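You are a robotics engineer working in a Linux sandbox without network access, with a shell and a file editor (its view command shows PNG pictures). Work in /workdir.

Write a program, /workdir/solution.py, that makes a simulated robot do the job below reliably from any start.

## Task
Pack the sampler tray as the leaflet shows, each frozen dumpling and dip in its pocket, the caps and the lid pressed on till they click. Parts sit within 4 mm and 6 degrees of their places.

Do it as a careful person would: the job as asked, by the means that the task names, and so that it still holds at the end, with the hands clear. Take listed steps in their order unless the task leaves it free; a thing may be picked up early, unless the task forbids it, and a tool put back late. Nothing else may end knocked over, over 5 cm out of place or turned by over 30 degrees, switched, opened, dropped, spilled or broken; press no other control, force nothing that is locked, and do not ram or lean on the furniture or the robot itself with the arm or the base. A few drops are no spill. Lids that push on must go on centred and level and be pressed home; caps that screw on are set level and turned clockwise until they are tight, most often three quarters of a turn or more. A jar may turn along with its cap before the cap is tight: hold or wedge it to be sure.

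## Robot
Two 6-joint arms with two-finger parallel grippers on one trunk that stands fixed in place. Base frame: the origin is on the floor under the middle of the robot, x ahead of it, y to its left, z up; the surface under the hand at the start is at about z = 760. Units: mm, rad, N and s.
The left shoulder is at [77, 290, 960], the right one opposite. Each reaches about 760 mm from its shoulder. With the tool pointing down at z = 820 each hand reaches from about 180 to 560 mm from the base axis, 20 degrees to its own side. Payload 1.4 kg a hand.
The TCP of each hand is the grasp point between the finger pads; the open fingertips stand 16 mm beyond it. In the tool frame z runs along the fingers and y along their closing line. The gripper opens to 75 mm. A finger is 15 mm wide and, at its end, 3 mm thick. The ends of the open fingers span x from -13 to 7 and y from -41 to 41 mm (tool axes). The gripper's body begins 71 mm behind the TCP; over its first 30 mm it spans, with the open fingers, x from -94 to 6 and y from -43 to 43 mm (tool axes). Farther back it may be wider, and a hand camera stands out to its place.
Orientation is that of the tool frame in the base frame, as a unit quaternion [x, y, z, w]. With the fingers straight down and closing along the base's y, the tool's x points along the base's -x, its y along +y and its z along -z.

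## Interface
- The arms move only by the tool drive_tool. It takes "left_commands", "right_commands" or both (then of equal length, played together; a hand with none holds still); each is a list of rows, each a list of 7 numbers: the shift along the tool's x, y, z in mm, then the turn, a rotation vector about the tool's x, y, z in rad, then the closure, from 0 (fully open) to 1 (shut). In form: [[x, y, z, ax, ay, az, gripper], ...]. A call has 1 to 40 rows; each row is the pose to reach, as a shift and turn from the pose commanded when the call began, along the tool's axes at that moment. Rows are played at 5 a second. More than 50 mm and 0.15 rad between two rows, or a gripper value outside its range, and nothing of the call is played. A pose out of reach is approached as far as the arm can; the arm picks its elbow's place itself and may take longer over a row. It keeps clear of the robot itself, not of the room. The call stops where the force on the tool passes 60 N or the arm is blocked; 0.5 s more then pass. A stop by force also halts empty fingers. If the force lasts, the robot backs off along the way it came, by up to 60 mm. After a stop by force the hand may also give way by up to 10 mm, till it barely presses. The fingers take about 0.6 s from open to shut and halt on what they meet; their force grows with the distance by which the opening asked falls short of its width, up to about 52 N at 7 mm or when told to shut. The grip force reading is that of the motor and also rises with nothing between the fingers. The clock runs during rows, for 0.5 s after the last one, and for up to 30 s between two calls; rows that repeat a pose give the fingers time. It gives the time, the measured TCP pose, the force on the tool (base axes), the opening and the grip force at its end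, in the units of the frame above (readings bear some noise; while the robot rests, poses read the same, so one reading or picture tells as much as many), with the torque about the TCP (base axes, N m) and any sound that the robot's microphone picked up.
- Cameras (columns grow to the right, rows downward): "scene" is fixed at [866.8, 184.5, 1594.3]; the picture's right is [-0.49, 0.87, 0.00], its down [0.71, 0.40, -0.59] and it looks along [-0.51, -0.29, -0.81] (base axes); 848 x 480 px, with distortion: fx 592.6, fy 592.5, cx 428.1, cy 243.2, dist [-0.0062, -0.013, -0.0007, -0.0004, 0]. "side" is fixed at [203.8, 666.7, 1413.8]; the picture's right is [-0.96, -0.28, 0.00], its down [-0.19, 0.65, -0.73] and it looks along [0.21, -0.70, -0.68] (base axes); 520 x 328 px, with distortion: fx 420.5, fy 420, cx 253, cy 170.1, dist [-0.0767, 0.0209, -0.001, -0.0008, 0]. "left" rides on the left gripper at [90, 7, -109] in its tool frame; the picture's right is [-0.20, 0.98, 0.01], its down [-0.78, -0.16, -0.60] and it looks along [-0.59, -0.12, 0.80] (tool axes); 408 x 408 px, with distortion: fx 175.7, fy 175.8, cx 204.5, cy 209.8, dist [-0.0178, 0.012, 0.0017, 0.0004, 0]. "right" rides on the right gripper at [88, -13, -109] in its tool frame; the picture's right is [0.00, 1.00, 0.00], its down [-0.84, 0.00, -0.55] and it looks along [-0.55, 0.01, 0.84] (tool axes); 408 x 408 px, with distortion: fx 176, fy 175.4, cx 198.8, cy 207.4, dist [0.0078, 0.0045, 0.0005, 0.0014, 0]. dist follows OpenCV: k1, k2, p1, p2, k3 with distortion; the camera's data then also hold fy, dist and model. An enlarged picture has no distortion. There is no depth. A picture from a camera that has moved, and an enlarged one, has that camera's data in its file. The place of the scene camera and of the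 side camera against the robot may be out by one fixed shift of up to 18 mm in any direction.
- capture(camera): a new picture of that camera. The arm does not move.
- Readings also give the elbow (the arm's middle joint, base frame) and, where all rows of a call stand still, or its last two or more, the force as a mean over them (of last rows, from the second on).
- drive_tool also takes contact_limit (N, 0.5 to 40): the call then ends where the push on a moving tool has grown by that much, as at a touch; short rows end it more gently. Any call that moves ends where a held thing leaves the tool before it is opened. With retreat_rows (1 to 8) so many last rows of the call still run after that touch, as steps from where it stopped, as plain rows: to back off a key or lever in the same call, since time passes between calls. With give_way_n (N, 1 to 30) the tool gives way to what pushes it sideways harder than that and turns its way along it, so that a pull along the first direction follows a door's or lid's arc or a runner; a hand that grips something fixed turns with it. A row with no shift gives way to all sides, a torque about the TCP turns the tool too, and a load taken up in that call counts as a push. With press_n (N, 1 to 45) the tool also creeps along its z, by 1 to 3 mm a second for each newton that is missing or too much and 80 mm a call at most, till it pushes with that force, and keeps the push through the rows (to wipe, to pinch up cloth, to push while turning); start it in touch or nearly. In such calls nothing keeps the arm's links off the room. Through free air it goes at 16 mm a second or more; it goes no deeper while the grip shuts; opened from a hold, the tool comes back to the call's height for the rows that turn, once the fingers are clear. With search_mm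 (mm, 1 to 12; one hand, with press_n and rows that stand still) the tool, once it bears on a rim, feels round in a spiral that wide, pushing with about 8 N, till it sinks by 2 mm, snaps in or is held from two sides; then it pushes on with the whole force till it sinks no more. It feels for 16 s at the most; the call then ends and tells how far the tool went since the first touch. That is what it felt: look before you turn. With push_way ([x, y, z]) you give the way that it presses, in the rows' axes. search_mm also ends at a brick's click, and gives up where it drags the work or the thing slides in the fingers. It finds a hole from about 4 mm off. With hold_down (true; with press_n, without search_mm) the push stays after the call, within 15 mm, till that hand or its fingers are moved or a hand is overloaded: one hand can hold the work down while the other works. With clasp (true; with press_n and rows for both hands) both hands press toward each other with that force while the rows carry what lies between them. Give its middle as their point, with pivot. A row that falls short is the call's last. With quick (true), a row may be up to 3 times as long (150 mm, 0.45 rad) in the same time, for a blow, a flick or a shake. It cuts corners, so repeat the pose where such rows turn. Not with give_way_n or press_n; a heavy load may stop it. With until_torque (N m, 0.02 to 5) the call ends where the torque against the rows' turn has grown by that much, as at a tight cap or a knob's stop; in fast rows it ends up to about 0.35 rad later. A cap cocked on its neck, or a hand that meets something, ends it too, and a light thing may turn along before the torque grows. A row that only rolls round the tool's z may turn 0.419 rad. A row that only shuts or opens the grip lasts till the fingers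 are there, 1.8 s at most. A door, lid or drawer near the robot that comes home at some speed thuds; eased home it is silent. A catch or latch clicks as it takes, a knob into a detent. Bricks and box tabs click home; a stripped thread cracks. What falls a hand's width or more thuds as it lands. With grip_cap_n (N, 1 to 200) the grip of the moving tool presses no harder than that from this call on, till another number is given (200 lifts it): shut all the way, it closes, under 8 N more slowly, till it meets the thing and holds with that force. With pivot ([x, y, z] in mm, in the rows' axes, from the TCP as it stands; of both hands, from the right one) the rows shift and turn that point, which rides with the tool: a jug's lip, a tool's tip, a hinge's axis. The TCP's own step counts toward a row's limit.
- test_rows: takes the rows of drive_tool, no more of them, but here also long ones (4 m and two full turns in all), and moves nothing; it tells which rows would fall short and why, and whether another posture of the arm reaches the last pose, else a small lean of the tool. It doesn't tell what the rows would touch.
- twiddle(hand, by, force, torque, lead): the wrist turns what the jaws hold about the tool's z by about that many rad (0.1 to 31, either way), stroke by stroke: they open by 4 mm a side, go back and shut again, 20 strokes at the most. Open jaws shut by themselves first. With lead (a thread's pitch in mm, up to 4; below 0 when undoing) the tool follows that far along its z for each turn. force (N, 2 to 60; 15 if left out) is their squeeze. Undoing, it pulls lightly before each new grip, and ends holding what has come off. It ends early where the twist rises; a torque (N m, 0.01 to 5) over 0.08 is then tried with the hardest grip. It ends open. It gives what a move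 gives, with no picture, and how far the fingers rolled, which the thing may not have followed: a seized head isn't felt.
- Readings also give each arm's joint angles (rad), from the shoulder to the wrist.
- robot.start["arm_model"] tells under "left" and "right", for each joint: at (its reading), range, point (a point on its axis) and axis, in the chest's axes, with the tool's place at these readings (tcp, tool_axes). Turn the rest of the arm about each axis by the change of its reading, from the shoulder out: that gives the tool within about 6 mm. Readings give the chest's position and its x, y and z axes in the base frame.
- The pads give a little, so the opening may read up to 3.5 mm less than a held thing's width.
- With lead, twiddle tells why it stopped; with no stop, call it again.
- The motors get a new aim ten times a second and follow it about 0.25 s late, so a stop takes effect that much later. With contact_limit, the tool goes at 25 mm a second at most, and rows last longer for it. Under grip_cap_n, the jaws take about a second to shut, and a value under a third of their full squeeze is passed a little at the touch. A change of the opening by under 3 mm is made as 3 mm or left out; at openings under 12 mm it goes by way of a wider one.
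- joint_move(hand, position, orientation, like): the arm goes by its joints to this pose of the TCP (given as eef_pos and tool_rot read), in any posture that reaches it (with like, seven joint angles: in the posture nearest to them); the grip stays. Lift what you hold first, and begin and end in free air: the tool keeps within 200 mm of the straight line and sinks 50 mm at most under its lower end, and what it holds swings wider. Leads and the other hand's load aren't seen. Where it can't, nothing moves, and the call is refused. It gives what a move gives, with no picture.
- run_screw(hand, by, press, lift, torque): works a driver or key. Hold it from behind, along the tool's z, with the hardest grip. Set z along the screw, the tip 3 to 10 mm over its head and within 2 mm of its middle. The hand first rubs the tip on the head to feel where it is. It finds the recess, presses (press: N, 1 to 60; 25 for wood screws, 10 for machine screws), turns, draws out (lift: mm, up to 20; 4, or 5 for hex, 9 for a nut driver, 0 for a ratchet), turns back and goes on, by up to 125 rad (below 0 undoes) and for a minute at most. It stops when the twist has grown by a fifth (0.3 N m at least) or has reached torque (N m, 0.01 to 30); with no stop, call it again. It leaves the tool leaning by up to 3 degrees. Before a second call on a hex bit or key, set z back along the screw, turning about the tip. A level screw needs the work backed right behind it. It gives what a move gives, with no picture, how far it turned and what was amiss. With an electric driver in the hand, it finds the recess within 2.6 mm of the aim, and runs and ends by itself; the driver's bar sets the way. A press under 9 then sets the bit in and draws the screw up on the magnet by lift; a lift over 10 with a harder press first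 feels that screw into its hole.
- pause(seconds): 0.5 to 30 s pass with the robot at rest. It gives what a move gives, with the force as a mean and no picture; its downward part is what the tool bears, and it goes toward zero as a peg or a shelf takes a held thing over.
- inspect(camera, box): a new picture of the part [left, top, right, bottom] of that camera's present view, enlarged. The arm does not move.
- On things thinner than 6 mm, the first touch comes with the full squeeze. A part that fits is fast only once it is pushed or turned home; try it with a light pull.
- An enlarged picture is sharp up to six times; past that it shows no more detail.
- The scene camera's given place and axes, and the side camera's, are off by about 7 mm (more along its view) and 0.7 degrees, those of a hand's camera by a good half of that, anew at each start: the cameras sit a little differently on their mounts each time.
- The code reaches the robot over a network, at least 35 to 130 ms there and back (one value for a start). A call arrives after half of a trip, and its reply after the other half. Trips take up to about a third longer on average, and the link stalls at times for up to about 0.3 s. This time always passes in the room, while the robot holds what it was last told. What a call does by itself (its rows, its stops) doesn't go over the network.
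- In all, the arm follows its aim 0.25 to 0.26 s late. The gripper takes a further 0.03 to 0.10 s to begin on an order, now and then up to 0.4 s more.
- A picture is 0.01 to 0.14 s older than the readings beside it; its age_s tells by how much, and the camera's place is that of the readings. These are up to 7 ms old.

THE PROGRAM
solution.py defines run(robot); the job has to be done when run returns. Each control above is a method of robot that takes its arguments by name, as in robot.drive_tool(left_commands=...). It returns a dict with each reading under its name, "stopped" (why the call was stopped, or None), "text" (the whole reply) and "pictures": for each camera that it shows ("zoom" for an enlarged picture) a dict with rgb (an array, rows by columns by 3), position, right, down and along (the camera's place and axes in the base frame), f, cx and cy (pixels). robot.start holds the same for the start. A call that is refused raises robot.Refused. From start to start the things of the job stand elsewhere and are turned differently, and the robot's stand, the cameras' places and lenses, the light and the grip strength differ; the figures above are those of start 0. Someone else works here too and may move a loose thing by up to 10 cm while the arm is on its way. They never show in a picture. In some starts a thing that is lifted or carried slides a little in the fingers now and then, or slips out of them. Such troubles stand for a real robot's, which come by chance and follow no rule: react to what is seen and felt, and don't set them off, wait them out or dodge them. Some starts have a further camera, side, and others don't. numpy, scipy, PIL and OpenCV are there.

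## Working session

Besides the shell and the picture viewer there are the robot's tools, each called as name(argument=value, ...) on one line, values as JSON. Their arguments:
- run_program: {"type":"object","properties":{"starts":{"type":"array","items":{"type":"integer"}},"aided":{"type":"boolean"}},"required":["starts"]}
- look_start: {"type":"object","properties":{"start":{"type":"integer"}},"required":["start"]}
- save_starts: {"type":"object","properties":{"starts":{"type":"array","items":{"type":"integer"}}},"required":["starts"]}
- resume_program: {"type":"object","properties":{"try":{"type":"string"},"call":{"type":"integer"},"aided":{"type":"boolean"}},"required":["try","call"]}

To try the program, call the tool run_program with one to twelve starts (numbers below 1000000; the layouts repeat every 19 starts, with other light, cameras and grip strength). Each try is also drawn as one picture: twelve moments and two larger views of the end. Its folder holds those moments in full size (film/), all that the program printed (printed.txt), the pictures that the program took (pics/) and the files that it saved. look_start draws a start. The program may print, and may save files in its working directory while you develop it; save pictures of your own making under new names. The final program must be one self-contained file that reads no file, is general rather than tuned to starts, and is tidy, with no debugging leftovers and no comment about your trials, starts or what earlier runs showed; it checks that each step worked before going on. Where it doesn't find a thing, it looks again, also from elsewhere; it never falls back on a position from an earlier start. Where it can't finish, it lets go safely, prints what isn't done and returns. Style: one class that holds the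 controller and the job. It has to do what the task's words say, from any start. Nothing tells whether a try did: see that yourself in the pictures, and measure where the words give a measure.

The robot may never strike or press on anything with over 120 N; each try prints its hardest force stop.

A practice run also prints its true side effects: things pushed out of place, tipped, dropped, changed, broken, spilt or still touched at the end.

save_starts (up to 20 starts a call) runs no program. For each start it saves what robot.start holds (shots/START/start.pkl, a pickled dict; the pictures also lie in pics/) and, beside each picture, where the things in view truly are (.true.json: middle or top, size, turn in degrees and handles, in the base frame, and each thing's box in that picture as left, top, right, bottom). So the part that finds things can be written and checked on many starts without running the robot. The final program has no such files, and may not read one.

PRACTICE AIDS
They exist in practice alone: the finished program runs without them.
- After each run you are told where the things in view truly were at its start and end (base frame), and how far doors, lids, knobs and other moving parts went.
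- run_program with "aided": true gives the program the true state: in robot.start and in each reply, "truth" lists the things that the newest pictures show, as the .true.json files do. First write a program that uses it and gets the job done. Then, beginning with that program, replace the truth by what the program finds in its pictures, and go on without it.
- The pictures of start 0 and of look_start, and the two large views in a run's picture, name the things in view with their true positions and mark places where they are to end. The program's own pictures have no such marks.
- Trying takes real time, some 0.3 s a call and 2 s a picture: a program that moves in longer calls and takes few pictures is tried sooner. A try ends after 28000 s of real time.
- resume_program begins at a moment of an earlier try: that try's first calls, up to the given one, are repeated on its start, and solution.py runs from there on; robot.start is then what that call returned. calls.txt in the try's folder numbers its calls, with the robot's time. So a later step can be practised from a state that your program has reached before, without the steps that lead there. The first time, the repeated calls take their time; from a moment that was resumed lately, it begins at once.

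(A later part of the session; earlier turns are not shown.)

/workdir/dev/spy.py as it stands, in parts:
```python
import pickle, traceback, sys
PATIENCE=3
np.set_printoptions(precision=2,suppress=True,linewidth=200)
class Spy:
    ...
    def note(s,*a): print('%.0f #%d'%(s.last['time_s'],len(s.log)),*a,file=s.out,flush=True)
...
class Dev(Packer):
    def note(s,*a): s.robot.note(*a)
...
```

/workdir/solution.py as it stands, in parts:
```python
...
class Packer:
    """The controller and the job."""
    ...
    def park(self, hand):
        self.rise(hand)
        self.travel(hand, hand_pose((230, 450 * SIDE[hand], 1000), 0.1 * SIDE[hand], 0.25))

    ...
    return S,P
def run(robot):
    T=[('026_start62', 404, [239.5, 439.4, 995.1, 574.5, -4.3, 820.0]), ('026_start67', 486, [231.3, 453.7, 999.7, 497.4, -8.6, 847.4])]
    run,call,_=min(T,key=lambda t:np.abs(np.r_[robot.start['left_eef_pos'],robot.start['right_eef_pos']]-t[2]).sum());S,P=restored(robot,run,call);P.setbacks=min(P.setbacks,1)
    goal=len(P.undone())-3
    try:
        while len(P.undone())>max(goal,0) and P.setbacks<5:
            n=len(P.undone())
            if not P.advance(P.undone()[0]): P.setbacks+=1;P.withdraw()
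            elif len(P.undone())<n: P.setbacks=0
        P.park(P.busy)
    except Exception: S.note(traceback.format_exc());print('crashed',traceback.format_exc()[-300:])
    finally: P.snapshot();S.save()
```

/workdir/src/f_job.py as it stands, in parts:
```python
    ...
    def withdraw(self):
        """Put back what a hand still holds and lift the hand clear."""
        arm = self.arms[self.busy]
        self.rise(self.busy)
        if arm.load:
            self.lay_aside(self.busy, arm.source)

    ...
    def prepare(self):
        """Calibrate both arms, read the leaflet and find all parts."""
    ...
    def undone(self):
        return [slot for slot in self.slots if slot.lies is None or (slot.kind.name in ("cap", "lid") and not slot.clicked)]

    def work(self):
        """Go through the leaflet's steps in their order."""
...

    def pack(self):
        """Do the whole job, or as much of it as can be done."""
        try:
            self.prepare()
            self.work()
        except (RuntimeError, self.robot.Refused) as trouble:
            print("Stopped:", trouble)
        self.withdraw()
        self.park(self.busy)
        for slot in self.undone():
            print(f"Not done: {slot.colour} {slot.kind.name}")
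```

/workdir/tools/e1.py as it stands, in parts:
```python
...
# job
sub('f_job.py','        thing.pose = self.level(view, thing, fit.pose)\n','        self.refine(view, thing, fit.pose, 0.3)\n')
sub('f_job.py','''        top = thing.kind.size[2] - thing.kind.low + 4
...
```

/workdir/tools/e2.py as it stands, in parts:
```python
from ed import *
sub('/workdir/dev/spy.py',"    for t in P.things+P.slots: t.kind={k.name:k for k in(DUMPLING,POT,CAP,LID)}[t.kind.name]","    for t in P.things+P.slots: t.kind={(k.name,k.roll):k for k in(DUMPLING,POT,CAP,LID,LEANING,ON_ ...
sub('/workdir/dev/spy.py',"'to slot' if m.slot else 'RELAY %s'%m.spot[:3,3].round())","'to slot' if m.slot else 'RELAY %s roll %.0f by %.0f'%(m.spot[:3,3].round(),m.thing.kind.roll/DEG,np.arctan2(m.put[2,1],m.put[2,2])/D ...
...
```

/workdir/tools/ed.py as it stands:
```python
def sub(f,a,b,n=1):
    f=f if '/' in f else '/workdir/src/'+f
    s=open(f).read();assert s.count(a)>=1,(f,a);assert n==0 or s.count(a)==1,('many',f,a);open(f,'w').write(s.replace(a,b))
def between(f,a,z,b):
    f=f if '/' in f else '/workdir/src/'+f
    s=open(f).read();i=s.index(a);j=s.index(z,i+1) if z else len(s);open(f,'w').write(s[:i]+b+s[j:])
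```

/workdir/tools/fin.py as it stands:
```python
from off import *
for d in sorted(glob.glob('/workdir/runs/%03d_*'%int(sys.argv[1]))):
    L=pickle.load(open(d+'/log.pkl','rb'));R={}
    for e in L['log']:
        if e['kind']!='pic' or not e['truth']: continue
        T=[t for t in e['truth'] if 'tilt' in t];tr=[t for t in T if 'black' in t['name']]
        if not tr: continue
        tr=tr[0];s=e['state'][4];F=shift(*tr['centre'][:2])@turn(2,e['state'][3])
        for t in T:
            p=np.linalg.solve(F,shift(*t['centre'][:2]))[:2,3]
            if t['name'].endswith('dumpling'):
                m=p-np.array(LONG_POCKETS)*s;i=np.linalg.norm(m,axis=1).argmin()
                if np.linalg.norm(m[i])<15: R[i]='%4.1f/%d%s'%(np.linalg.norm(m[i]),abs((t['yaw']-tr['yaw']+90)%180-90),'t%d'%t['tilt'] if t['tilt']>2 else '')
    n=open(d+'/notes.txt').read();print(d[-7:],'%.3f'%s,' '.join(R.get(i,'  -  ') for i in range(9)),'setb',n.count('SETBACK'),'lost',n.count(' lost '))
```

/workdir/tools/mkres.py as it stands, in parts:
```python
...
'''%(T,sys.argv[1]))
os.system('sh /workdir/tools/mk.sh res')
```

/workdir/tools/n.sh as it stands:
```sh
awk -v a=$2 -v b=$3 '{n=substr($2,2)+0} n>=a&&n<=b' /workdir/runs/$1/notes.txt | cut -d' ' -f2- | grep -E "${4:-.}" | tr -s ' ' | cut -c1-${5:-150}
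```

resume_program(try="026_start67", call=486, aided=true)

```text
start 67: the program ran to its end; ended at 778 s after 55 calls; force stops 0; side effects: none; picture: runs/029_start67/film.png
truly, at the start (base frame, mm): black sampler tray middle [530.0, 81.0, 770.0], turned -90.0 degrees; frozen white dumpling middle [425.0, 362.0, 783.0], turned 64.0 degrees; frozen white dumpling middle [366.0, 312.0, 783.0], turned 80.0 degrees; frozen white dumpling middle [519.0, 291.0, 783.0], turned 39.0 degrees; frozen green dumpling middle [404.0, 438.0, 783.0], turned 132.0 degrees; frozen green dumpling middle [462.0, 419.0, 783.0], turned -9.0 degrees; frozen green dumpling middle [491.0, 359.0, 783.0], turned -152.0 degrees; frozen purple dumpling middle [333.0, 397.0, 783.0], turned -51.0 degrees; frozen purple dumpling middle [464.0, 303.0, 783.0], turned -146.0 degrees; frozen purple dumpling middle [403.0, 254.0, 783.0], turned -8.0 degrees; red dip pot middle [317.0, 491.0, 778.0], turned 179.0 degrees; yellow dip pot middle [336.0, 136.0, 778.0], turned -50.0 degrees; white pot cap middle [381.0, 18.0, 769.0], turned -116.0 degrees; white pot cap middle [402.0, -96.0, 769.0], turned -96.0 degrees; clear sampler lid middle [590.0, -220.0, 795.0], turned -56.0 degrees; frozen dumpling tray middle [438.0, 352.0, 769.0], turned -66.0 degrees
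truly, at the end (base frame, mm): black sampler tray middle [529.0, 81.0, 770.0], turned -91.0 degrees; frozen white dumpling middle [573.0, 44.0, 784.0], turned 89.0 degrees; frozen white dumpling middle [528.0, 104.0, 784.0], turned 89.0 degrees; frozen white dumpling middle [486.0, 167.0, 784.0], turned -90.0 degrees; frozen green dumpling middle [571.0, 101.0, 784.0], turned 89.0 degrees; frozen green dumpling middle [529.0, 164.0, 784.0], turned 90.0 degrees; frozen green dumpling middle [485.0, 44.0, 784.0], turned 90.0 degrees; frozen purple dumpling middle [529.0, 42.0, 784.0], turned 89.0 degrees; frozen purple dumpling middle [487.0, 105.0, 784.0], turned 90.0 degrees; frozen purple dumpling middle [573.0, 164.0, 784.0], turned 89.0 degrees; red dip pot middle [496.0, -10.0, 782.0], turned 48.0 degrees; yellow dip pot middle [558.0, -12.0, 782.0], turned -79.0 degrees; white pot cap middle [496.0, -10.0, 795.0], turned -128.0 degrees; white pot cap middle [558.0, -12.0, 795.0], turned -116.0 degrees; clear sampler lid middle [529.0, 81.0, 800.0], turned -91.0 degrees; frozen dumpling tray middle [438.0, 352.0, 769.0], turned -66.0 degrees
```

```bash
cd /workdir/tools && sh n.sh 028_start62 404 600 "STEP|MOVE|settle|creep|press|opened|TEXT|SETB|lower|check white cap" 130 | head -120
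```

```text
#404 STEP 11 white cap
#404 MOVE left [281. 118. 759.] yaw -0 lean 0 pitch 36 cost 2.1 to slot
#408 settle 0 [-0.8 1.5 -1.3 -0. 0.1 -0.2] 
#412 settle 2 [-0.4 -0.2 0.1 0.3 0.3 0.1] 
#426 settle 4 [-0.5 -0.2 0.1 -0.3 0.1 -0.2] 
#427 creep 1 [-0.64 3.91 5.93] [-0.5, 0.9, -0.8]
#428 creep 0 [0.17 3.49 6.7 ] [0.3, 0.7, -0.3]
#429 creep 0 [ 0.43 -1.93 7.13] [-2.9, 0.6, 0.2]
#430 creep 1 [ 0.53 -1.78 6.02] [-1.5, 0.5, 0.3]
#431 creep 1 [ 1.34 -1.39 3.81] [-2.8, -0.1, 0.5]
#432 creep 1 [ 3.78 -1.3 3.52] [1.8, -0.6, 2.3]
#433 opened [ 0.01 0.07 -0. -9.84 0.74 0.08]
#435 check white cap 0.87 [ 0.32 -1.11 1.85 -0.44 0.32 0. ]
#435 STEP 11 white cap
#446 settle 7 [-0.5 -0.2 0.7 0.2 0.7 -0.2] 
#448 press 6 [-1.9 0.77 -1.29] [0.6, 0.7, 6.6] False
#449 press 12 [-2.53 1.01 -3.55] [-0.3, 0.0, 12.2] False
#450 press 18 [-3.2 1.1 -5.4] [-0.1, 0.4, 17.4] False
#451 press 24 [-5.6 2.35 -9.33] [-0.9, 1.3, 24.5] False
#452 press 30 [-5.74 2.33 -9.95] [-3.6, 1.2, 24.2] False
#453 press 36 [ -4.98 2.05 -10.13] [-0.3, 1.3, 24.3] False
#454 TEXT None ['heard: snap'] ['heard']
#454 press 42 [ -5.31 2.86 -11.05] [-1.9, 0.5, 23.2] True
#457 STEP 12 white cap
#457 MOVE right [ 417. -132. 760.] yaw -0 lean 0 pitch 36 cost 1.8 to slot
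#461 settle 0 [-0.2 -0.3 0.2 0.1 0.2 0.3] 
#463 settle 0 [ 0.4 0.4 0. -0. -0.1 0.1] 
#481 settle 8 [-0.1 0. 0.1 -0.4 -0.2 -0.9] 
#482 creep 1 [ 1.14 4.37 10.76] [-0.2, -0.9, 0.6]
#483 creep 1 [-0.85 4.26 5.3 ] [-0.5, -1.3, 0.6]
#484 creep 0 [-0.16 1.11 6.22] [3.5, 3.0, 0.2]
#485 creep 0 [-0.03 0.28 5.82] [-1.4, 0.3, -0.4]
#486 creep 0 [ 0.06 -0.86 6.06] [0.7, 1.2, 0.5]
#487 creep 1 [-0.11 -0.84 5.33] [0.7, 0.8, 1.8]
#488 creep 1 [-0.12 -0.86 5.28] [0.0, 0.0, 1.3]
#489 creep 1 [ 1.86 -0.77 4.72] [-2.4, -1.0, 2.3]
#490 opened [-0.69 0.13 -1.78 -9.98 1.9 0.16]
#492 check white cap 0.97 [ 0.09 -0.5 2.62 -0.43 -0.1 -0. ]
#492 STEP 12 white cap
#507 settle 10 [-0.9 0.3 -0.6 0.5 -0.7 0.2] 
#509 press 6 [-0.19 1.37 -1.74] [1.4, -0.7, 7.5] False
#510 press 12 [-0.56 1.63 -3.79] [1.9, -0.2, 12.9] False
#511 press 18 [-2.47 2.3 -6.29] [-2.5, 2.5, 16.7] False
#512 press 24 [-3.93 3.41 -9.27] [0.0, 0.3, 23.5] False
#513 press 30 [-3.83 3.31 -9.97] [-3.7, 2.1, 22.9] False
#514 TEXT None ['heard: snap'] ['heard']
#514 press 36 [ -4.03 3.14 -10.55] [-3.5, 2.1, 21.8] True
#517 STEP 13 teal lid
#528 MOVE right [ 656. -210. 760.] yaw 90 lean 0 pitch 48 cost 4.3 to slot
#532 settle 0 [-0.5 0.3 -0. 0.2 -0.1 -0.2] 
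#539 settle 5 [-0.3 -0.3 0.1 -0. -0.4 0. ] 
#561 settle 13 [-0.1 -0.2 0.2 0.6 0.5 -0.5] 
#562 lower 0 [-1. 0.06 0.46 -0.31 -0.26 0.06] [-0.3, -0.2, -0.1] 55.8
#563 opened [-0.31 4.7 2.84 0.77 -0.16 0.21]
#565 STEP 13 teal lid
#571 settle 1 [ 0.7 0.4 -0. 0.2 0.6 -0. ] 
#573 press 6 [ 0.83 0.12 -0.7 ] [-3.8, 2.4, 4.5] False
#574 press 12 [ 0.55 0.24 -1.91] [1.2, -1.0, 14.6] False
#575 TEXT None ['heard: snap'] ['heard']
#575 press 18 [-0.29 0.34 -4.02] [0.0, -0.2, 18.5] True
```

```bash
cd /workdir/tools && python - <<'E'
from ed import *
between('f_job.py','    def pack(self):',None,'''    def pack(self):
        """Do the whole job; whatever stops it, put the load down, take the hands away and tell what is left."""
        try:
            self.prepare()
            self.work()
        except Exception as trouble:
            print("Stopped:", trouble)
        self.withdraw()
        self.park(self.busy)
        left = [f"{slot.colour} {slot.kind.name}" for slot in self.undone()] if self.slots else ["the whole job"]
        print("Not done: " + ", ".join(left) if left else "The tray is packed; caps and lid have clicked.")
''')
open('/workdir/src/z_run.py','w').write('''

def run(robot):
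    Packer(robot).pack()
''')
open('/workdir/tools/mk.sh','w').write('''cd /workdir; if [ "$1" = final ]; then cat src/*.py | grep -v "^ *self\\.\\(note\\|spy_fit\\|spy_move\\)(" > solution.py; else cat src/[a-y]_*.py dev/spy.py dev/$1.py | sed 's/print("Stopped:", trouble)/print("Stopped:", traceback.format_exc()[-600:])/' > solution.py; fi; python -c "import solution"
''')
sub('/workdir/dev/spy.py','PATIENCE=3','PATIENCE=5')
E
sh mk.sh final && grep -c "note(\|spy" ../solution.py; sh mk.sh full; rm -rf /tmp/src_v8; cp -r ../src /tmp/src_v8; df -h /workdir | tail -1; du -sh ../runs
```

```text
0
/dev/vda        252G   19G   63G  23% /
14G	../runs
```

run_program(starts=[73,74,75,76,77,78,79,80,81,82,83,84], aided=true)

```text
start 73: the program ran to its end; ended at 815 s after 571 calls; force stops 0; side effects: none; picture: runs/030_start73/film.png
truly, at the start (base frame, mm): black sampler tray middle [403.0, -147.0, 756.0], turned -91.0 degrees; frozen white dumpling middle [411.0, 178.0, 769.0], turned -149.0 degrees; frozen white dumpling middle [398.0, 61.0, 769.0], turned -39.0 degrees; frozen white dumpling middle [353.0, 41.0, 769.0], turned 86.0 degrees; frozen green dumpling middle [472.0, 124.0, 769.0], turned -73.0 degrees; frozen green dumpling middle [445.0, 29.0, 769.0], turned -133.0 degrees; frozen green dumpling middle [417.0, 102.0, 769.0], turned 105.0 degrees; frozen purple dumpling middle [357.0, 211.0, 769.0], turned 67.0 degrees; frozen purple dumpling middle [335.0, 115.0, 769.0], turned -73.0 degrees; frozen purple dumpling middle [471.0, 202.0, 769.0], turned -86.0 degrees; red dip pot middle [254.0, -154.0, 764.0], turned -150.0 degrees; yellow dip pot middle [294.0, -70.0, 764.0], turned 1.0 degrees; white pot cap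 middle [293.0, -318.0, 756.0], turned 167.0 degrees; white pot cap middle [217.0, -333.0, 756.0], turned -3.0 degrees; clear sampler lid middle [362.0, -518.0, 781.0], turned 84.0 degrees; frozen dumpling tray middle [406.0, 118.0, 756.0], turned -94.0 degrees
truly, at the end (base frame, mm): black sampler tray middle [404.0, -147.0, 756.0], turned -92.0 degrees; frozen white dumpling middle [405.0, -122.0, 770.0], turned 88.0 degrees; frozen white dumpling middle [363.0, -64.0, 770.0], turned -92.0 degrees; frozen white dumpling middle [444.0, -185.0, 770.0], turned 89.0 degrees; frozen green dumpling middle [358.0, -182.0, 770.0], turned -92.0 degrees; frozen green dumpling middle [446.0, -125.0, 770.0], turned -91.0 degrees; frozen green dumpling middle [406.0, -65.0, 770.0], turned 89.0 degrees; frozen purple dumpling middle [403.0, -184.0, 770.0], turned 88.0 degrees; frozen purple dumpling middle [448.0, -66.0, 770.0], turned -91.0 degrees; frozen purple dumpling middle [363.0, -121.0, 770.0], turned -91.0 degrees; red dip pot middle [371.0, -238.0, 769.0], turned -162.0 degrees; yellow dip pot middle [432.0, -240.0, 769.0], turned 32.0 degrees; white pot cap middle [432.0, -240.0, 781.0], turned 156.0 degrees; white pot cap middle [371.0, -238.0, 781.0], turned 45.0 degrees; clear sampler lid middle [404.0, -147.0, 786.0], turned -92.0 degrees; frozen dumpling tray middle [406.0, 118.0, 756.0], turned -94.0 degrees
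The tray is packed; caps and lid have clicked.

start 74: the program ran to its end; ended at 804 s after 602 calls; force stops 0; side effects: none; picture: runs/030_start74/film.png
truly, at the start (base frame, mm): black sampler tray middle [395.0, -38.0, 769.0], turned -77.0 degrees; frozen white dumpling middle [349.0, 260.0, 782.0], turned 175.0 degrees; frozen white dumpling middle [288.0, 239.0, 782.0], turned 74.0 degrees; frozen white dumpling middle [389.0, 350.0, 782.0], turned -62.0 degrees; frozen green dumpling middle [335.0, 337.0, 782.0], turned -8.0 degrees; frozen green dumpling middle [266.0, 319.0, 782.0], turned 137.0 degrees; frozen green dumpling middle [361.0, 187.0, 782.0], turned -138.0 degrees; frozen purple dumpling middle [292.0, 167.0, 782.0], turned 88.0 degrees; frozen purple dumpling middle [404.0, 245.0, 782.0], turned -112.0 degrees; frozen purple dumpling middle [416.0, 167.0, 782.0], turned -59.0 degrees; red dip pot middle [280.0, -143.0, 776.0], turned -96.0 degrees; yellow dip pot middle [252.0, 40.0, 776.0], turned 154.0 degrees; white pot cap middle [263.0, -16.0, 768.0], turned 131.0 degrees; white pot cap middle [315.0, -243.0, 768.0], turned 78.0 degrees; clear sampler lid middle [514.0, -342.0, 794.0], turned -147.0 degrees; frozen dumpling tray middle [346.0, 247.0, 768.0], turned -82.0 degrees
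truly, at the end (base frame, mm): black sampler tray middle [397.0, -37.0, 769.0], turned -77.0 degrees; frozen white dumpling middle [448.0, -67.0, 783.0], turned 105.0 degrees; frozen white dumpling middle [393.0, -12.0, 783.0], turned 101.0 degrees; frozen white dumpling middle [333.0, 37.0, 783.0], turned 104.0 degrees; frozen green dumpling middle [434.0, -5.0, 783.0], turned -76.0 degrees; frozen green dumpling middle [376.0, 47.0, 783.0], turned 103.0 degrees; frozen green dumpling middle [364.0, -85.0, 783.0], turned 104.0 degrees; frozen purple dumpling middle [421.0, 56.0, 783.0], turned 103.0 degrees; frozen purple dumpling middle [351.0, -25.0, 783.0], turned -76.0 degrees; frozen purple dumpling middle [406.0, -75.0, 783.0], turned -76.0 degrees; red dip pot middle [387.0, -136.0, 781.0], turned -91.0 degrees; yellow dip pot middle [449.0, -123.0, 781.0], turned 157.0 degrees; white pot cap middle [387.0, -136.0, 794.0], turned 109.0 degrees; white pot cap middle [449.0, -123.0, 794.0], turned 122.0 degrees; clear sampler lid middle [397.0, -37.0, 799.0], turned -77.0 degrees; frozen dumpling tray middle [346.0, 247.0, 768.0], turned -82.0 degrees
The tray is packed; caps and lid have clicked.

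start 75: the program ran to its end; ended at 994 s after 662 calls; force stops 0; side effects: none; picture: runs/030_start75/film.png
truly, at the start (base frame, mm): black sampler tray middle [400.0, -150.0, 767.0], turned -84.0 degrees; frozen white dumpling middle [420.0, 62.0, 780.0], turned -90.0 degrees; frozen white dumpling middle [500.0, 40.0, 780.0], turned -24.0 degrees; frozen white dumpling middle [523.0, 161.0, 780.0], turned 53.0 degrees; frozen green dumpling middle [452.0, 163.0, 780.0], turned -143.0 degrees; frozen green dumpling middle [521.0, 83.0, 780.0], turned -140.0 degrees; frozen green dumpling middle [391.0, 202.0, 780.0], turned -113.0 degrees; frozen purple dumpling middle [369.0, 29.0, 780.0], turned -158.0 degrees; frozen purple dumpling middle [376.0, 133.0, 780.0], turned 13.0 degrees; frozen purple dumpling middle [450.0, 111.0, 780.0], turned -1.0 degrees; red dip pot middle [221.0, -308.0, 775.0], turned -170.0 degrees; yellow dip pot middle [259.0, -14.0, 775.0], turned 60.0 degrees; white pot cap middle [251.0, -163.0, 766.0], turned 20.0 degrees; white pot cap middle [245.0, -249.0, 766.0], turned 146.0 degrees; clear sampler lid middle [339.0, -455.0, 791.0], turned 178.0 degrees; frozen dumpling tray middle [440.0, 111.0, 767.0], turned -97.0 degrees
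truly, at the end (base frame, mm): black sampler tray middle [403.0, -148.0, 767.0], turned -83.0 degrees; frozen white dumpling middle [450.0, -180.0, 781.0], turned -81.0 degrees; frozen white dumpling middle [353.0, -74.0, 781.0], turned -83.0 degrees; frozen white dumpling middle [399.0, -124.0, 781.0], turned -83.0 degrees; frozen green dumpling middle [394.0, -68.0, 781.0], turned 97.0 degrees; frozen green dumpling middle [441.0, -121.0, 781.0], turned -83.0 degrees; frozen green dumpling middle [366.0, -192.0, 781.0], turned 97.0 degrees; frozen purple dumpling middle [434.0, -62.0, 781.0], turned -86.0 degrees; frozen purple dumpling middle [407.0, -184.0, 781.0], turned -83.0 degrees; frozen purple dumpling middle [359.0, -130.0, 781.0], turned -83.0 degrees; red dip pot middle [383.0, -240.0, 779.0], turned 66.0 degrees; yellow dip pot middle [443.0, -234.0, 779.0], turned -26.0 degrees; white pot cap middle [443.0, -234.0, 792.0], turned -15.0 degrees; white pot cap middle [383.0, -240.0, 792.0], turned 38.0 degrees; clear sampler lid middle [403.0, -148.0, 796.0], turned -83.0 degrees; dumpling middle [595.0, -517.0, 773.0]
The tray is packed; caps and lid have clicked.

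start 76: the program ran to its end; ended at 708 s after 533 calls; force stops 0; side effects: none; picture: runs/030_start76/film.png
truly, at the start (base frame, mm): black sampler tray middle [424.0, -68.0, 766.0], turned -91.0 degrees; frozen white dumpling middle [309.0, 284.0, 779.0], turned -177.0 degrees; frozen white dumpling middle [381.0, 213.0, 779.0], turned 171.0 degrees; frozen white dumpling middle [326.0, 187.0, 779.0], turned -72.0 degrees; frozen green dumpling middle [460.0, 202.0, 779.0], turned 166.0 degrees; frozen green dumpling middle [366.0, 151.0, 779.0], turned 94.0 degrees; frozen green dumpling middle [320.0, 122.0, 779.0], turned 70.0 degrees; frozen purple dumpling middle [434.0, 308.0, 779.0], turned -1.0 degrees; frozen purple dumpling middle [381.0, 266.0, 779.0], turned 149.0 degrees; frozen purple dumpling middle [447.0, 140.0, 779.0], turned 145.0 degrees; red dip pot middle [247.0, 62.0, 774.0], turned -147.0 degrees; yellow dip pot middle [307.0, -27.0, 774.0], turned -32.0 degrees; white pot cap middle [246.0, -51.0, 765.0], turned -85.0 degrees; white pot cap middle [251.0, -149.0, 765.0], turned -86.0 degrees; clear sampler lid middle [375.0, -466.0, 791.0], turned -90.0 degrees; frozen dumpling tray middle [381.0, 213.0, 766.0], turned -90.0 degrees
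truly, at the end (base frame, mm): black sampler tray middle [424.0, -68.0, 766.0], turned -91.0 degrees; frozen white dumpling middle [426.0, -45.0, 780.0], turned 89.0 degrees; frozen white dumpling middle [383.0, 18.0, 780.0], turned 88.0 degrees; frozen white dumpling middle [469.0, -109.0, 780.0], turned -91.0 degrees; frozen green dumpling middle [379.0, -106.0, 780.0], turned 90.0 degrees; frozen green dumpling middle [426.0, 17.0, 780.0], turned 89.0 degrees; frozen green dumpling middle [467.0, -47.0, 780.0], turned 90.0 degrees; frozen purple dumpling middle [423.0, -106.0, 780.0], turned -90.0 degrees; frozen purple dumpling middle [471.0, 15.0, 780.0], turned 87.0 degrees; frozen purple dumpling middle [380.0, -43.0, 780.0], turned 89.0 degrees; red dip pot middle [390.0, -161.0, 779.0], turned -159.0 degrees; yellow dip pot middle [452.0, -162.0, 779.0], turned -4.0 degrees; white pot cap middle [390.0, -161.0, 792.0], turned -162.0 degrees; white pot cap middle [452.0, -162.0, 792.0], turned -113.0 degrees; clear sampler lid middle [424.0, -68.0, 796.0], turned 89.0 degrees; frozen dumpling tray middle [381.0, 213.0, 766.0], turned -90.0 degrees
The tray is packed; caps and lid have clicked.

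start 77: the program ran to its end; ended at 730 s after 546 calls; force stops 0; side effects: none; picture: runs/030_start77/film.png
truly, at the start (base frame, mm): black sampler tray middle [518.0, 28.0, 776.0], turned -79.0 degrees; frozen white dumpling middle [404.0, 293.0, 789.0], turned -1.0 degrees; frozen white dumpling middle [441.0, 351.0, 789.0], turned 49.0 degrees; frozen white dumpling middle [455.0, 228.0, 789.0], turned 74.0 degrees; frozen green dumpling middle [529.0, 217.0, 789.0], turned -92.0 degrees; frozen green dumpling middle [458.0, 293.0, 789.0], turned -94.0 degrees; frozen green dumpling middle [394.0, 229.0, 789.0], turned -68.0 degrees; frozen purple dumpling middle [360.0, 355.0, 789.0], turned 73.0 degrees; frozen purple dumpling middle [504.0, 289.0, 789.0], turned 77.0 degrees; frozen purple dumpling middle [520.0, 351.0, 789.0], turned -127.0 degrees; red dip pot middle [382.0, -62.0, 784.0], turned -49.0 degrees; yellow dip pot middle [321.0, 235.0, 784.0], turned -163.0 degrees; white pot cap middle [368.0, 87.0, 775.0], turned 14.0 degrees; white pot cap middle [385.0, 4.0, 775.0], turned -115.0 degrees; clear sampler lid middle [582.0, -321.0, 801.0], turned 25.0 degrees; frozen dumpling tray middle [458.0, 293.0, 776.0], turned -80.0 degrees
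truly, at the end (base frame, mm): black sampler tray middle [513.0, 27.0, 776.0], turned -80.0 degrees; frozen white dumpling middle [564.0, -3.0, 790.0], turned -82.0 degrees; frozen white dumpling middle [453.0, 106.0, 790.0], turned -79.0 degrees; frozen white dumpling middle [508.0, 53.0, 790.0], turned 100.0 degrees; frozen green dumpling middle [499.0, 111.0, 790.0], turned 100.0 degrees; frozen green dumpling middle [476.0, -18.0, 790.0], turned -79.0 degrees; frozen green dumpling middle [554.0, 58.0, 790.0], turned -80.0 degrees; frozen purple dumpling middle [541.0, 118.0, 790.0], turned 101.0 degrees; frozen purple dumpling middle [465.0, 44.0, 790.0], turned 100.0 degrees; frozen purple dumpling middle [520.0, -11.0, 790.0], turned 99.0 degrees; red dip pot middle [497.0, -73.0, 789.0], turned -9.0 degrees; yellow dip pot middle [560.0, -62.0, 789.0], turned -158.0 degrees; white pot cap middle [497.0, -73.0, 802.0], turned -26.0 degrees; white pot cap middle [560.0, -62.0, 802.0], turned -137.0 degrees; clear sampler lid middle [513.0, 27.0, 806.0], turned 100.0 degrees; frozen dumpling tray middle [458.0, 293.0, 776.0], turned -80.0 degrees
The tray is packed; caps and lid have clicked.

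start 78: the program ran to its end; ended at 906 s after 660 calls; force stops 0; side effects: none; picture: runs/030_start78/film.png
truly, at the start (base frame, mm): black sampler tray middle [454.0, -188.0, 771.0], turned -91.0 degrees; frozen white dumpling middle [359.0, 168.0, 784.0], turned 10.0 degrees; frozen white dumpling middle [434.0, 81.0, 784.0], turned -10.0 degrees; frozen white dumpling middle [483.0, 168.0, 784.0], turned -85.0 degrees; frozen green dumpling middle [412.0, 180.0, 784.0], turned 124.0 degrees; frozen green dumpling middle [363.0, 20.0, 784.0], turned -20.0 degrees; frozen green dumpling middle [423.0, 19.0, 784.0], turned -122.0 degrees; frozen purple dumpling middle [341.0, 70.0, 784.0], turned 126.0 degrees; frozen purple dumpling middle [487.0, 80.0, 784.0], turned 82.0 degrees; frozen purple dumpling middle [464.0, -8.0, 784.0], turned -96.0 degrees; red dip pot middle [345.0, -195.0, 779.0], turned 3.0 degrees; yellow dip pot middle [326.0, -89.0, 779.0], turned 64.0 degrees; white pot cap middle [326.0, -344.0, 770.0], turned -164.0 degrees; white pot cap middle [295.0, -487.0, 770.0], turned 9.0 degrees; clear sampler lid middle [435.0, -570.0, 796.0], turned -88.0 degrees; frozen dumpling tray middle [422.0, 84.0, 770.0], turned -90.0 degrees
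truly, at the end (base frame, mm): black sampler tray middle [462.0, -187.0, 771.0], turned -93.0 degrees; frozen white dumpling middle [462.0, -164.0, 785.0], turned 85.0 degrees; frozen white dumpling middle [503.0, -227.0, 785.0], turned 89.0 degrees; frozen white dumpling middle [420.0, -98.0, 785.0], turned -94.0 degrees; frozen green dumpling middle [417.0, -222.0, 785.0], turned 88.0 degrees; frozen green dumpling middle [505.0, -167.0, 785.0], turned 89.0 degrees; frozen green dumpling middle [466.0, -102.0, 785.0], turned -93.0 degrees; frozen purple dumpling middle [459.0, -226.0, 785.0], turned -93.0 degrees; frozen purple dumpling middle [417.0, -162.0, 785.0], turned 87.0 degrees; frozen purple dumpling middle [509.0, -105.0, 785.0], turned 88.0 degrees; red dip pot middle [426.0, -280.0, 784.0], turned 52.0 degrees; yellow dip pot middle [488.0, -282.0, 784.0], turned 92.0 degrees; white pot cap middle [488.0, -282.0, 797.0], turned -135.0 degrees; white pot cap middle [426.0, -280.0, 797.0], turned 39.0 degrees; clear sampler lid middle [462.0, -187.0, 801.0], turned 87.0 degrees
The tray is packed; caps and lid have clicked.

start 79: the program ran to its end; ended at 817 s after 589 calls; force stops 0; side effects: none; picture: runs/030_start79/film.png
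truly, at the start (base frame, mm): black sampler tray middle [512.0, -104.0, 756.0], turned -89.0 degrees; frozen white dumpling middle [337.0, 157.0, 769.0], turned -7.0 degrees; frozen white dumpling middle [448.0, 249.0, 769.0], turned 129.0 degrees; frozen white dumpling middle [401.0, 142.0, 769.0], turned -84.0 degrees; frozen green dumpling middle [449.0, 158.0, 769.0], turned 141.0 degrees; frozen green dumpling middle [351.0, 105.0, 769.0], turned -129.0 degrees; frozen green dumpling middle [404.0, 75.0, 769.0], turned -96.0 degrees; frozen purple dumpling middle [317.0, 234.0, 769.0], turned -64.0 degrees; frozen purple dumpling middle [403.0, 215.0, 769.0], turned -51.0 degrees; frozen purple dumpling middle [454.0, 77.0, 769.0], turned 91.0 degrees; red dip pot middle [441.0, -282.0, 764.0], turned 160.0 degrees; yellow dip pot middle [390.0, -73.0, 764.0], turned 91.0 degrees; white pot cap middle [337.0, -40.0, 755.0], turned -96.0 degrees; white pot cap middle [346.0, -225.0, 755.0], turned 145.0 degrees; clear sampler lid middle [435.0, -504.0, 781.0], turned 72.0 degrees; frozen dumpling tray middle [402.0, 158.0, 755.0], turned -85.0 degrees
truly, at the end (base frame, mm): black sampler tray middle [517.0, -104.0, 756.0], turned -90.0 degrees; frozen white dumpling middle [560.0, -141.0, 770.0], turned 90.0 degrees; frozen white dumpling middle [516.0, -82.0, 770.0], turned 93.0 degrees; frozen white dumpling middle [472.0, -21.0, 770.0], turned -90.0 degrees; frozen green dumpling middle [517.0, -20.0, 770.0], turned 90.0 degrees; frozen green dumpling middle [560.0, -80.0, 770.0], turned -88.0 degrees; frozen green dumpling middle [475.0, -140.0, 770.0], turned -90.0 degrees; frozen purple dumpling middle [517.0, -142.0, 770.0], turned -90.0 degrees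; frozen purple dumpling middle [474.0, -81.0, 770.0], turned -91.0 degrees; frozen purple dumpling middle [560.0, -19.0, 770.0], turned 89.0 degrees; red dip pot middle [485.0, -198.0, 768.0], turned -130.0 degrees; yellow dip pot middle [548.0, -199.0, 768.0], turned 122.0 degrees; white pot cap middle [485.0, -198.0, 781.0], turned -117.0 degrees; white pot cap middle [548.0, -199.0, 781.0], turned 132.0 degrees; clear sampler lid middle [517.0, -104.0, 786.0], turned -90.0 degrees; frozen dumpling tray middle [402.0, 158.0, 755.0], turned -85.0 degrees
The tray is packed; caps and lid have clicked.

start 80: the program ran to its end; ended at 836 s after 613 calls; force stops 0; side effects: none; picture: runs/030_start80/film.png
truly, at the start (base frame, mm): black sampler tray middle [432.0, -169.0, 758.0], turned -74.0 degrees; frozen white dumpling middle [302.0, 179.0, 770.0], turned -71.0 degrees; frozen white dumpling middle [413.0, 211.0, 770.0], turned -108.0 degrees; frozen white dumpling middle [412.0, 129.0, 770.0], turned 1.0 degrees; frozen green dumpling middle [361.0, 167.0, 770.0], turned 17.0 degrees; frozen green dumpling middle [357.0, 87.0, 770.0], turned -138.0 degrees; frozen green dumpling middle [296.0, 101.0, 770.0], turned 151.0 degrees; frozen purple dumpling middle [371.0, 41.0, 770.0], turned 68.0 degrees; frozen purple dumpling middle [307.0, 31.0, 770.0], turned -167.0 degrees; frozen purple dumpling middle [428.0, 14.0, 770.0], turned -58.0 degrees; red dip pot middle [333.0, -300.0, 765.0], turned 19.0 degrees; yellow dip pot middle [266.0, -84.0, 765.0], turned -99.0 degrees; white pot cap middle [371.0, -473.0, 757.0], turned -108.0 degrees; white pot cap middle [523.0, -365.0, 757.0], turned -73.0 degrees; clear sampler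 lid middle [532.0, -592.0, 782.0], turned 131.0 degrees; frozen dumpling tray middle [357.0, 111.0, 757.0], turned -88.0 degrees
truly, at the end (base frame, mm): black sampler tray middle [432.0, -169.0, 758.0], turned -74.0 degrees; frozen white dumpling middle [427.0, -146.0, 771.0], turned -74.0 degrees; frozen white dumpling middle [369.0, -100.0, 771.0], turned 106.0 degrees; frozen white dumpling middle [484.0, -192.0, 771.0], turned -75.0 degrees; frozen green dumpling middle [410.0, -92.0, 771.0], turned -73.0 degrees; frozen green dumpling middle [402.0, -216.0, 771.0], turned 107.0 degrees; frozen green dumpling middle [467.0, -136.0, 771.0], turned -74.0 degrees; frozen purple dumpling middle [443.0, -204.0, 771.0], turned -73.0 degrees; frozen purple dumpling middle [450.0, -80.0, 771.0], turned -75.0 degrees; frozen purple dumpling middle [386.0, -159.0, 771.0], turned -73.0 degrees; red dip pot middle [428.0, -265.0, 770.0], turned -36.0 degrees; yellow dip pot middle [486.0, -248.0, 770.0], turned 148.0 degrees; white pot cap middle [486.0, -248.0, 782.0], turned -105.0 degrees; white pot cap middle [428.0, -265.0, 782.0], turned -70.0 degrees; clear sampler lid middle [432.0, -169.0, 787.0], turned -74.0 degrees; frozen dumpling tray middle [357.0, 111.0, 757.0], turned -88.0 degrees
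The tray is packed; caps and lid have clicked.

start 81: the program ran to its end; ended at 962 s after 685 calls; force stops 0; side effects: none; picture: runs/030_start81/film.png
truly, at the start (base frame, mm): black sampler tray middle [518.0, 83.0, 762.0], turned -40.0 degrees; frozen white dumpling middle [225.0, 361.0, 775.0], turned -14.0 degrees; frozen white dumpling middle [337.0, 273.0, 775.0], turned -85.0 degrees; frozen white dumpling middle [255.0, 417.0, 775.0], turned 35.0 degrees; frozen green dumpling middle [295.0, 233.0, 775.0], turned 36.0 degrees; frozen green dumpling middle [313.0, 330.0, 775.0], turned 153.0 degrees; frozen green dumpling middle [407.0, 282.0, 775.0], turned -168.0 degrees; frozen purple dumpling middle [317.0, 441.0, 775.0], turned 130.0 degrees; frozen purple dumpling middle [373.0, 356.0, 775.0], turned -48.0 degrees; frozen purple dumpling middle [264.0, 293.0, 775.0], turned -43.0 degrees; red dip pot middle [393.0, -48.0, 769.0], turned 134.0 degrees; yellow dip pot middle [333.0, 127.0, 769.0], turned 123.0 degrees; white pot cap middle [416.0, -131.0, 761.0], turned -18.0 degrees; white pot cap middle [282.0, 120.0, 761.0], turned -93.0 degrees; clear sampler lid middle [656.0, -209.0, 786.0], turned -35.0 degrees; frozen dumpling tray middle [303.0, 339.0, 762.0], turned -63.0 degrees
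truly, at the end (base frame, mm): black sampler tray middle [517.0, 82.0, 762.0], turned -40.0 degrees; frozen white dumpling middle [429.0, 101.0, 776.0], turned -40.0 degrees; frozen white dumpling middle [573.0, 90.0, 776.0], turned -39.0 degrees; frozen white dumpling middle [499.0, 96.0, 776.0], turned -40.0 degrees; frozen green dumpling middle [455.0, 134.0, 776.0], turned -40.0 degrees; frozen green dumpling middle [527.0, 128.0, 776.0], turned 140.0 degrees; frozen green dumpling middle [520.0, 24.0, 776.0], turned 139.0 degrees; frozen purple dumpling middle [544.0, 59.0, 776.0], turned 140.0 degrees; frozen purple dumpling middle [482.0, 166.0, 776.0], turned -40.0 degrees; frozen purple dumpling middle [473.0, 65.0, 776.0], turned -40.0 degrees; red dip pot middle [567.0, 1.0, 774.0], turned 130.0 degrees; yellow dip pot middle [606.0, 47.0, 774.0], turned 122.0 degrees; white pot cap middle [567.0, 1.0, 787.0], turned -22.0 degrees; white pot cap middle [606.0, 47.0, 787.0], turned -36.0 degrees; clear sampler lid middle [517.0, 82.0, 791.0], turned -40.0 degrees; frozen dumpling tray middle [303.0, 339.0, 762.0], turned -63.0 degrees
The tray is packed; caps and lid have clicked.

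start 82: the program ran to its end; ended at 811 s after 592 calls; force stops 0; side effects: none; picture: runs/030_start82/film.png
truly, at the start (base frame, mm): black sampler tray middle [477.0, -112.0, 757.0], turned -101.0 degrees; frozen white dumpling middle [424.0, 174.0, 770.0], turned 111.0 degrees; frozen white dumpling middle [485.0, 222.0, 770.0], turned -144.0 degrees; frozen white dumpling middle [405.0, 98.0, 770.0], turned 0.0 degrees; frozen green dumpling middle [517.0, 142.0, 770.0], turned 50.0 degrees; frozen green dumpling middle [481.0, 166.0, 770.0], turned -143.0 degrees; frozen green dumpling middle [462.0, 111.0, 770.0], turned -126.0 degrees; frozen purple dumpling middle [565.0, 220.0, 770.0], turned 73.0 degrees; frozen purple dumpling middle [408.0, 245.0, 770.0], turned -179.0 degrees; frozen purple dumpling middle [531.0, 95.0, 770.0], turned 80.0 degrees; red dip pot middle [362.0, -84.0, 764.0], turned 75.0 degrees; yellow dip pot middle [340.0, -205.0, 764.0], turned -177.0 degrees; white pot cap middle [326.0, -135.0, 756.0], turned -122.0 degrees; white pot cap middle [298.0, -326.0, 756.0], turned 101.0 degrees; clear sampler lid middle [441.0, -421.0, 781.0], turned -141.0 degrees; frozen dumpling tray middle [472.0, 171.0, 757.0], turned -99.0 degrees
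truly, at the end (base frame, mm): black sampler tray middle [474.0, -111.0, 757.0], turned -101.0 degrees; frozen white dumpling middle [479.0, -87.0, 771.0], turned 81.0 degrees; frozen white dumpling middle [448.0, -22.0, 771.0], turned -101.0 degrees; frozen white dumpling middle [509.0, -156.0, 771.0], turned 79.0 degrees; frozen green dumpling middle [424.0, -138.0, 771.0], turned 79.0 degrees; frozen green dumpling middle [491.0, -30.0, 771.0], turned -101.0 degrees; frozen green dumpling middle [518.0, -98.0, 771.0], turned -101.0 degrees; frozen purple dumpling middle [466.0, -146.0, 771.0], turned 79.0 degrees; frozen purple dumpling middle [532.0, -38.0, 771.0], turned -101.0 degrees; frozen purple dumpling middle [438.0, -79.0, 771.0], turned 80.0 degrees; red dip pot middle [427.0, -194.0, 769.0], turned 92.0 degrees; yellow dip pot middle [486.0, -206.0, 769.0], turned -138.0 degrees; white pot cap middle [427.0, -194.0, 782.0], turned -146.0 degrees; white pot cap middle [486.0, -206.0, 782.0], turned 163.0 degrees; clear sampler lid middle [474.0, -111.0, 786.0], turned -101.0 degrees; frozen dumpling tray middle [472.0, 171.0, 757.0], turned -99.0 degrees
The tray is packed; caps and lid have clicked.

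start 83: the program ran to its end; ended at 1111 s after 804 calls; force stops 0; side effects: none; picture: runs/030_start83/film.png
truly, at the start (base frame, mm): black sampler tray middle [536.0, -120.0, 768.0], turned -83.0 degrees; frozen white dumpling middle [470.0, 301.0, 781.0], turned 104.0 degrees; frozen white dumpling middle [498.0, 134.0, 781.0], turned -175.0 degrees; frozen white dumpling middle [440.0, 161.0, 781.0], turned -20.0 degrees; frozen green dumpling middle [591.0, 236.0, 781.0], turned 29.0 degrees; frozen green dumpling middle [514.0, 202.0, 781.0], turned 38.0 degrees; frozen green dumpling middle [582.0, 179.0, 781.0], turned 149.0 degrees; frozen purple dumpling middle [532.0, 288.0, 781.0], turned 139.0 degrees; frozen purple dumpling middle [457.0, 206.0, 781.0], turned 158.0 degrees; frozen purple dumpling middle [559.0, 130.0, 781.0], turned -173.0 degrees; red dip pot middle [416.0, -33.0, 775.0], turned 4.0 degrees; yellow dip pot middle [433.0, 59.0, 775.0], turned 11.0 degrees; white pot cap middle [369.0, -222.0, 767.0], turned -66.0 degrees; white pot cap middle [382.0, -148.0, 767.0], turned 104.0 degrees; clear sampler lid middle [487.0, -453.0, 792.0], turned 87.0 degrees; frozen dumpling tray middle [521.0, 209.0, 768.0], turned -102.0 degrees
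truly, at the end (base frame, mm): black sampler tray middle [532.0, -119.0, 768.0], turned -82.0 degrees; frozen white dumpling middle [480.0, -44.0, 782.0], turned 97.0 degrees; frozen white dumpling middle [529.0, -95.0, 782.0], turned 101.0 degrees; frozen white dumpling middle [580.0, -149.0, 782.0], turned -82.0 degrees; frozen green dumpling middle [571.0, -93.0, 782.0], turned 99.0 degrees; frozen green dumpling middle [496.0, -161.0, 782.0], turned -82.0 degrees; frozen green dumpling middle [522.0, -40.0, 782.0], turned 98.0 degrees; frozen purple dumpling middle [488.0, -103.0, 782.0], turned 98.0 degrees; frozen purple dumpling middle [538.0, -155.0, 782.0], turned 99.0 degrees; frozen purple dumpling middle [562.0, -32.0, 782.0], turned 96.0 degrees; red dip pot middle [516.0, -213.0, 780.0], turned 42.0 degrees; yellow dip pot middle [575.0, -204.0, 780.0], turned 8.0 degrees; white pot cap middle [575.0, -204.0, 793.0], turned -62.0 degrees; white pot cap middle [516.0, -213.0, 793.0], turned 75.0 degrees; clear sampler lid middle [532.0, -119.0, 797.0], turned 98.0 degrees; frozen dumpling tray middle [521.0, 209.0, 768.0], turned -102.0 degrees
The tray is packed; caps and lid have clicked.

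start 84: the program ran to its end; ended at 1140 s after 825 calls; force stops 0; side effects: none; picture: runs/030_start84/film.png
truly, at the start (base frame, mm): black sampler tray middle [492.0, -155.0, 772.0], turned -71.0 degrees; frozen white dumpling middle [320.0, 228.0, 785.0], turned -60.0 degrees; frozen white dumpling middle [328.0, 132.0, 785.0], turned -142.0 degrees; frozen white dumpling middle [385.0, 158.0, 785.0], turned 105.0 degrees; frozen green dumpling middle [459.0, 141.0, 785.0], turned 169.0 degrees; frozen green dumpling middle [454.0, 222.0, 785.0], turned 132.0 degrees; frozen green dumpling middle [465.0, 99.0, 785.0], turned -3.0 degrees; frozen purple dumpling middle [336.0, 71.0, 785.0], turned -28.0 degrees; frozen purple dumpling middle [372.0, 252.0, 785.0], turned -14.0 degrees; frozen purple dumpling middle [413.0, 75.0, 785.0], turned 74.0 degrees; red dip pot middle [375.0, -165.0, 780.0], turned 57.0 degrees; yellow dip pot middle [349.0, -247.0, 780.0], turned 161.0 degrees; white pot cap middle [351.0, -36.0, 772.0], turned -108.0 degrees; white pot cap middle [465.0, -338.0, 772.0], turned -28.0 degrees; clear sampler lid middle [454.0, -469.0, 796.0], turned -160.0 degrees; frozen dumpling tray middle [392.0, 157.0, 772.0], turned -78.0 degrees
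truly, at the end (base frame, mm): black sampler tray middle [494.0, -171.0, 772.0], turned -67.0 degrees; frozen white dumpling middle [425.0, -113.0, 786.0], turned -67.0 degrees; frozen white dumpling middle [545.0, -186.0, 786.0], turned 112.0 degrees; frozen white dumpling middle [484.0, -148.0, 786.0], turned 113.0 degrees; frozen green dumpling middle [463.0, -96.0, 786.0], turned 117.0 degrees; frozen green dumpling middle [524.0, -131.0, 786.0], turned 112.0 degrees; frozen green dumpling middle [470.0, -222.0, 786.0], turned -66.0 degrees; frozen purple dumpling middle [501.0, -81.0, 786.0], turned 113.0 degrees; frozen purple dumpling middle [447.0, -166.0, 786.0], turned -67.0 degrees; frozen purple dumpling middle [509.0, -204.0, 786.0], turned -66.0 degrees; red dip pot middle [500.0, -265.0, 784.0], turned -54.0 degrees; yellow dip pot middle [555.0, -242.0, 784.0], turned 75.0 degrees; white pot cap middle [555.0, -242.0, 797.0], turned -135.0 degrees; white pot cap middle [500.0, -265.0, 797.0], turned 25.0 degrees; clear sampler lid middle [494.0, -171.0, 801.0], turned 113.0 degrees; frozen dumpling tray middle [392.0, 157.0, 772.0], turned -78.0 degrees
The tray is packed; caps and lid have clicked.
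```

```bash
cd /workdir/tools && python fin.py 030; for d in ../runs/030*; do grep -E "SETBACK|lost|REGAIN|TEXT" $d/notes.txt | grep -v "heard: snap" | cut -c1-150 | sed "s/^/${d: -2} /"; done; grep -h leaflet ../runs/030*/notes.txt | cut -d'[' -f2 | sort | uniq -c
```

```text
start73 0.972  1.5/1  1.5/1  1.4/1  1.0/1  2.1/0  0.3/0  1.6/0  1.9/1  2.1/0 setb 0 lost 0
start74 1.003  0.3/0  1.1/1  2.9/2  2.0/0  2.4/2  1.1/1  2.0/1  2.5/1  1.7/1 setb 1 lost 0
start75 0.954  0.8/3  0.9/0  1.6/2  1.0/0  2.1/0  0.4/0  2.0/0  0.8/0  3.0/0 setb 1 lost 0
start76 0.999  1.3/2  2.0/1  3.0/0  0.2/0  1.5/0  0.2/1  0.7/1  0.8/0  1.3/1 setb 0 lost 0
start77 1.015  2.1/1  1.2/0  0.6/2  1.3/0  2.6/0  0.5/1  2.1/1  1.0/0  0.6/1 setb 0 lost 0
start78 1.004  1.7/1  2.6/2  1.2/2  0.4/0  1.3/2  1.5/0  2.7/1  2.3/0  1.2/1 setb 1 lost 0
start79 0.993  1.3/1  1.1/2  0.9/0  0.6/0  1.8/3  0.4/0  2.5/0  0.8/1  2.3/0 setb 0 lost 0
start80 0.961  1.3/1  0.9/0  1.3/1  1.7/1  1.8/0  0.9/1  2.2/0  0.9/1  0.5/1 setb 1 lost 0
start81 0.956  0.6/0  0.6/0  1.4/1  0.5/0  1.0/0  0.8/0  1.9/0  0.6/0  3.5/1 setb 2 lost 0
start82 0.960  1.4/0  2.0/0  1.3/0  1.3/0  1.9/2  1.0/0  1.1/0  1.7/1  1.5/0 setb 0 lost 0
start83 0.960  1.4/2  1.9/1  1.6/0  2.1/0  1.6/3  1.3/1  0.6/1  1.2/0  1.2/0 setb 2 lost 1
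start84 0.949  0.7/0  3.4/1  2.6/1  0.5/4  2.7/0  1.2/1  0.7/0  0.3/0  2.0/1 setb 3 lost 1
74 617 #441 SETBACK
75 615 #395 SETBACK
78 544 #387 SETBACK
80 424 #286 SETBACK
81 403 #265 SETBACK
81 796 #572 SETBACK
83 326 #202 TEXT stopped in row 6 (left hand): the held thing left the tool; the commanded pose is now the measured one ['stopped in row 6 (left hand): t
83 326 #202 lost 16.7
83 326 #202 SETBACK
83 332 #205 REGAIN [ 0.04  1.31  4.68 -0.58  0.14 -0.03]
83 627 #424 SETBACK
84 402 #262 SETBACK
84 644 #442 TEXT stopped in row 4 (right hand): the held thing left the tool; the commanded pose is now the measured one ['stopped in row 4 (right hand):
84 648 #446 lost 0.0
84 648 #446 SETBACK
84 655 #450 REGAIN [ 1.13 -0.92  6.48  0.8   0.29 -0.04]
84 1035 #738 SETBACK
     12 'white', 'green', 'purple', 'red'] 
      1 'white', None, 'purple', 'red'] 
```

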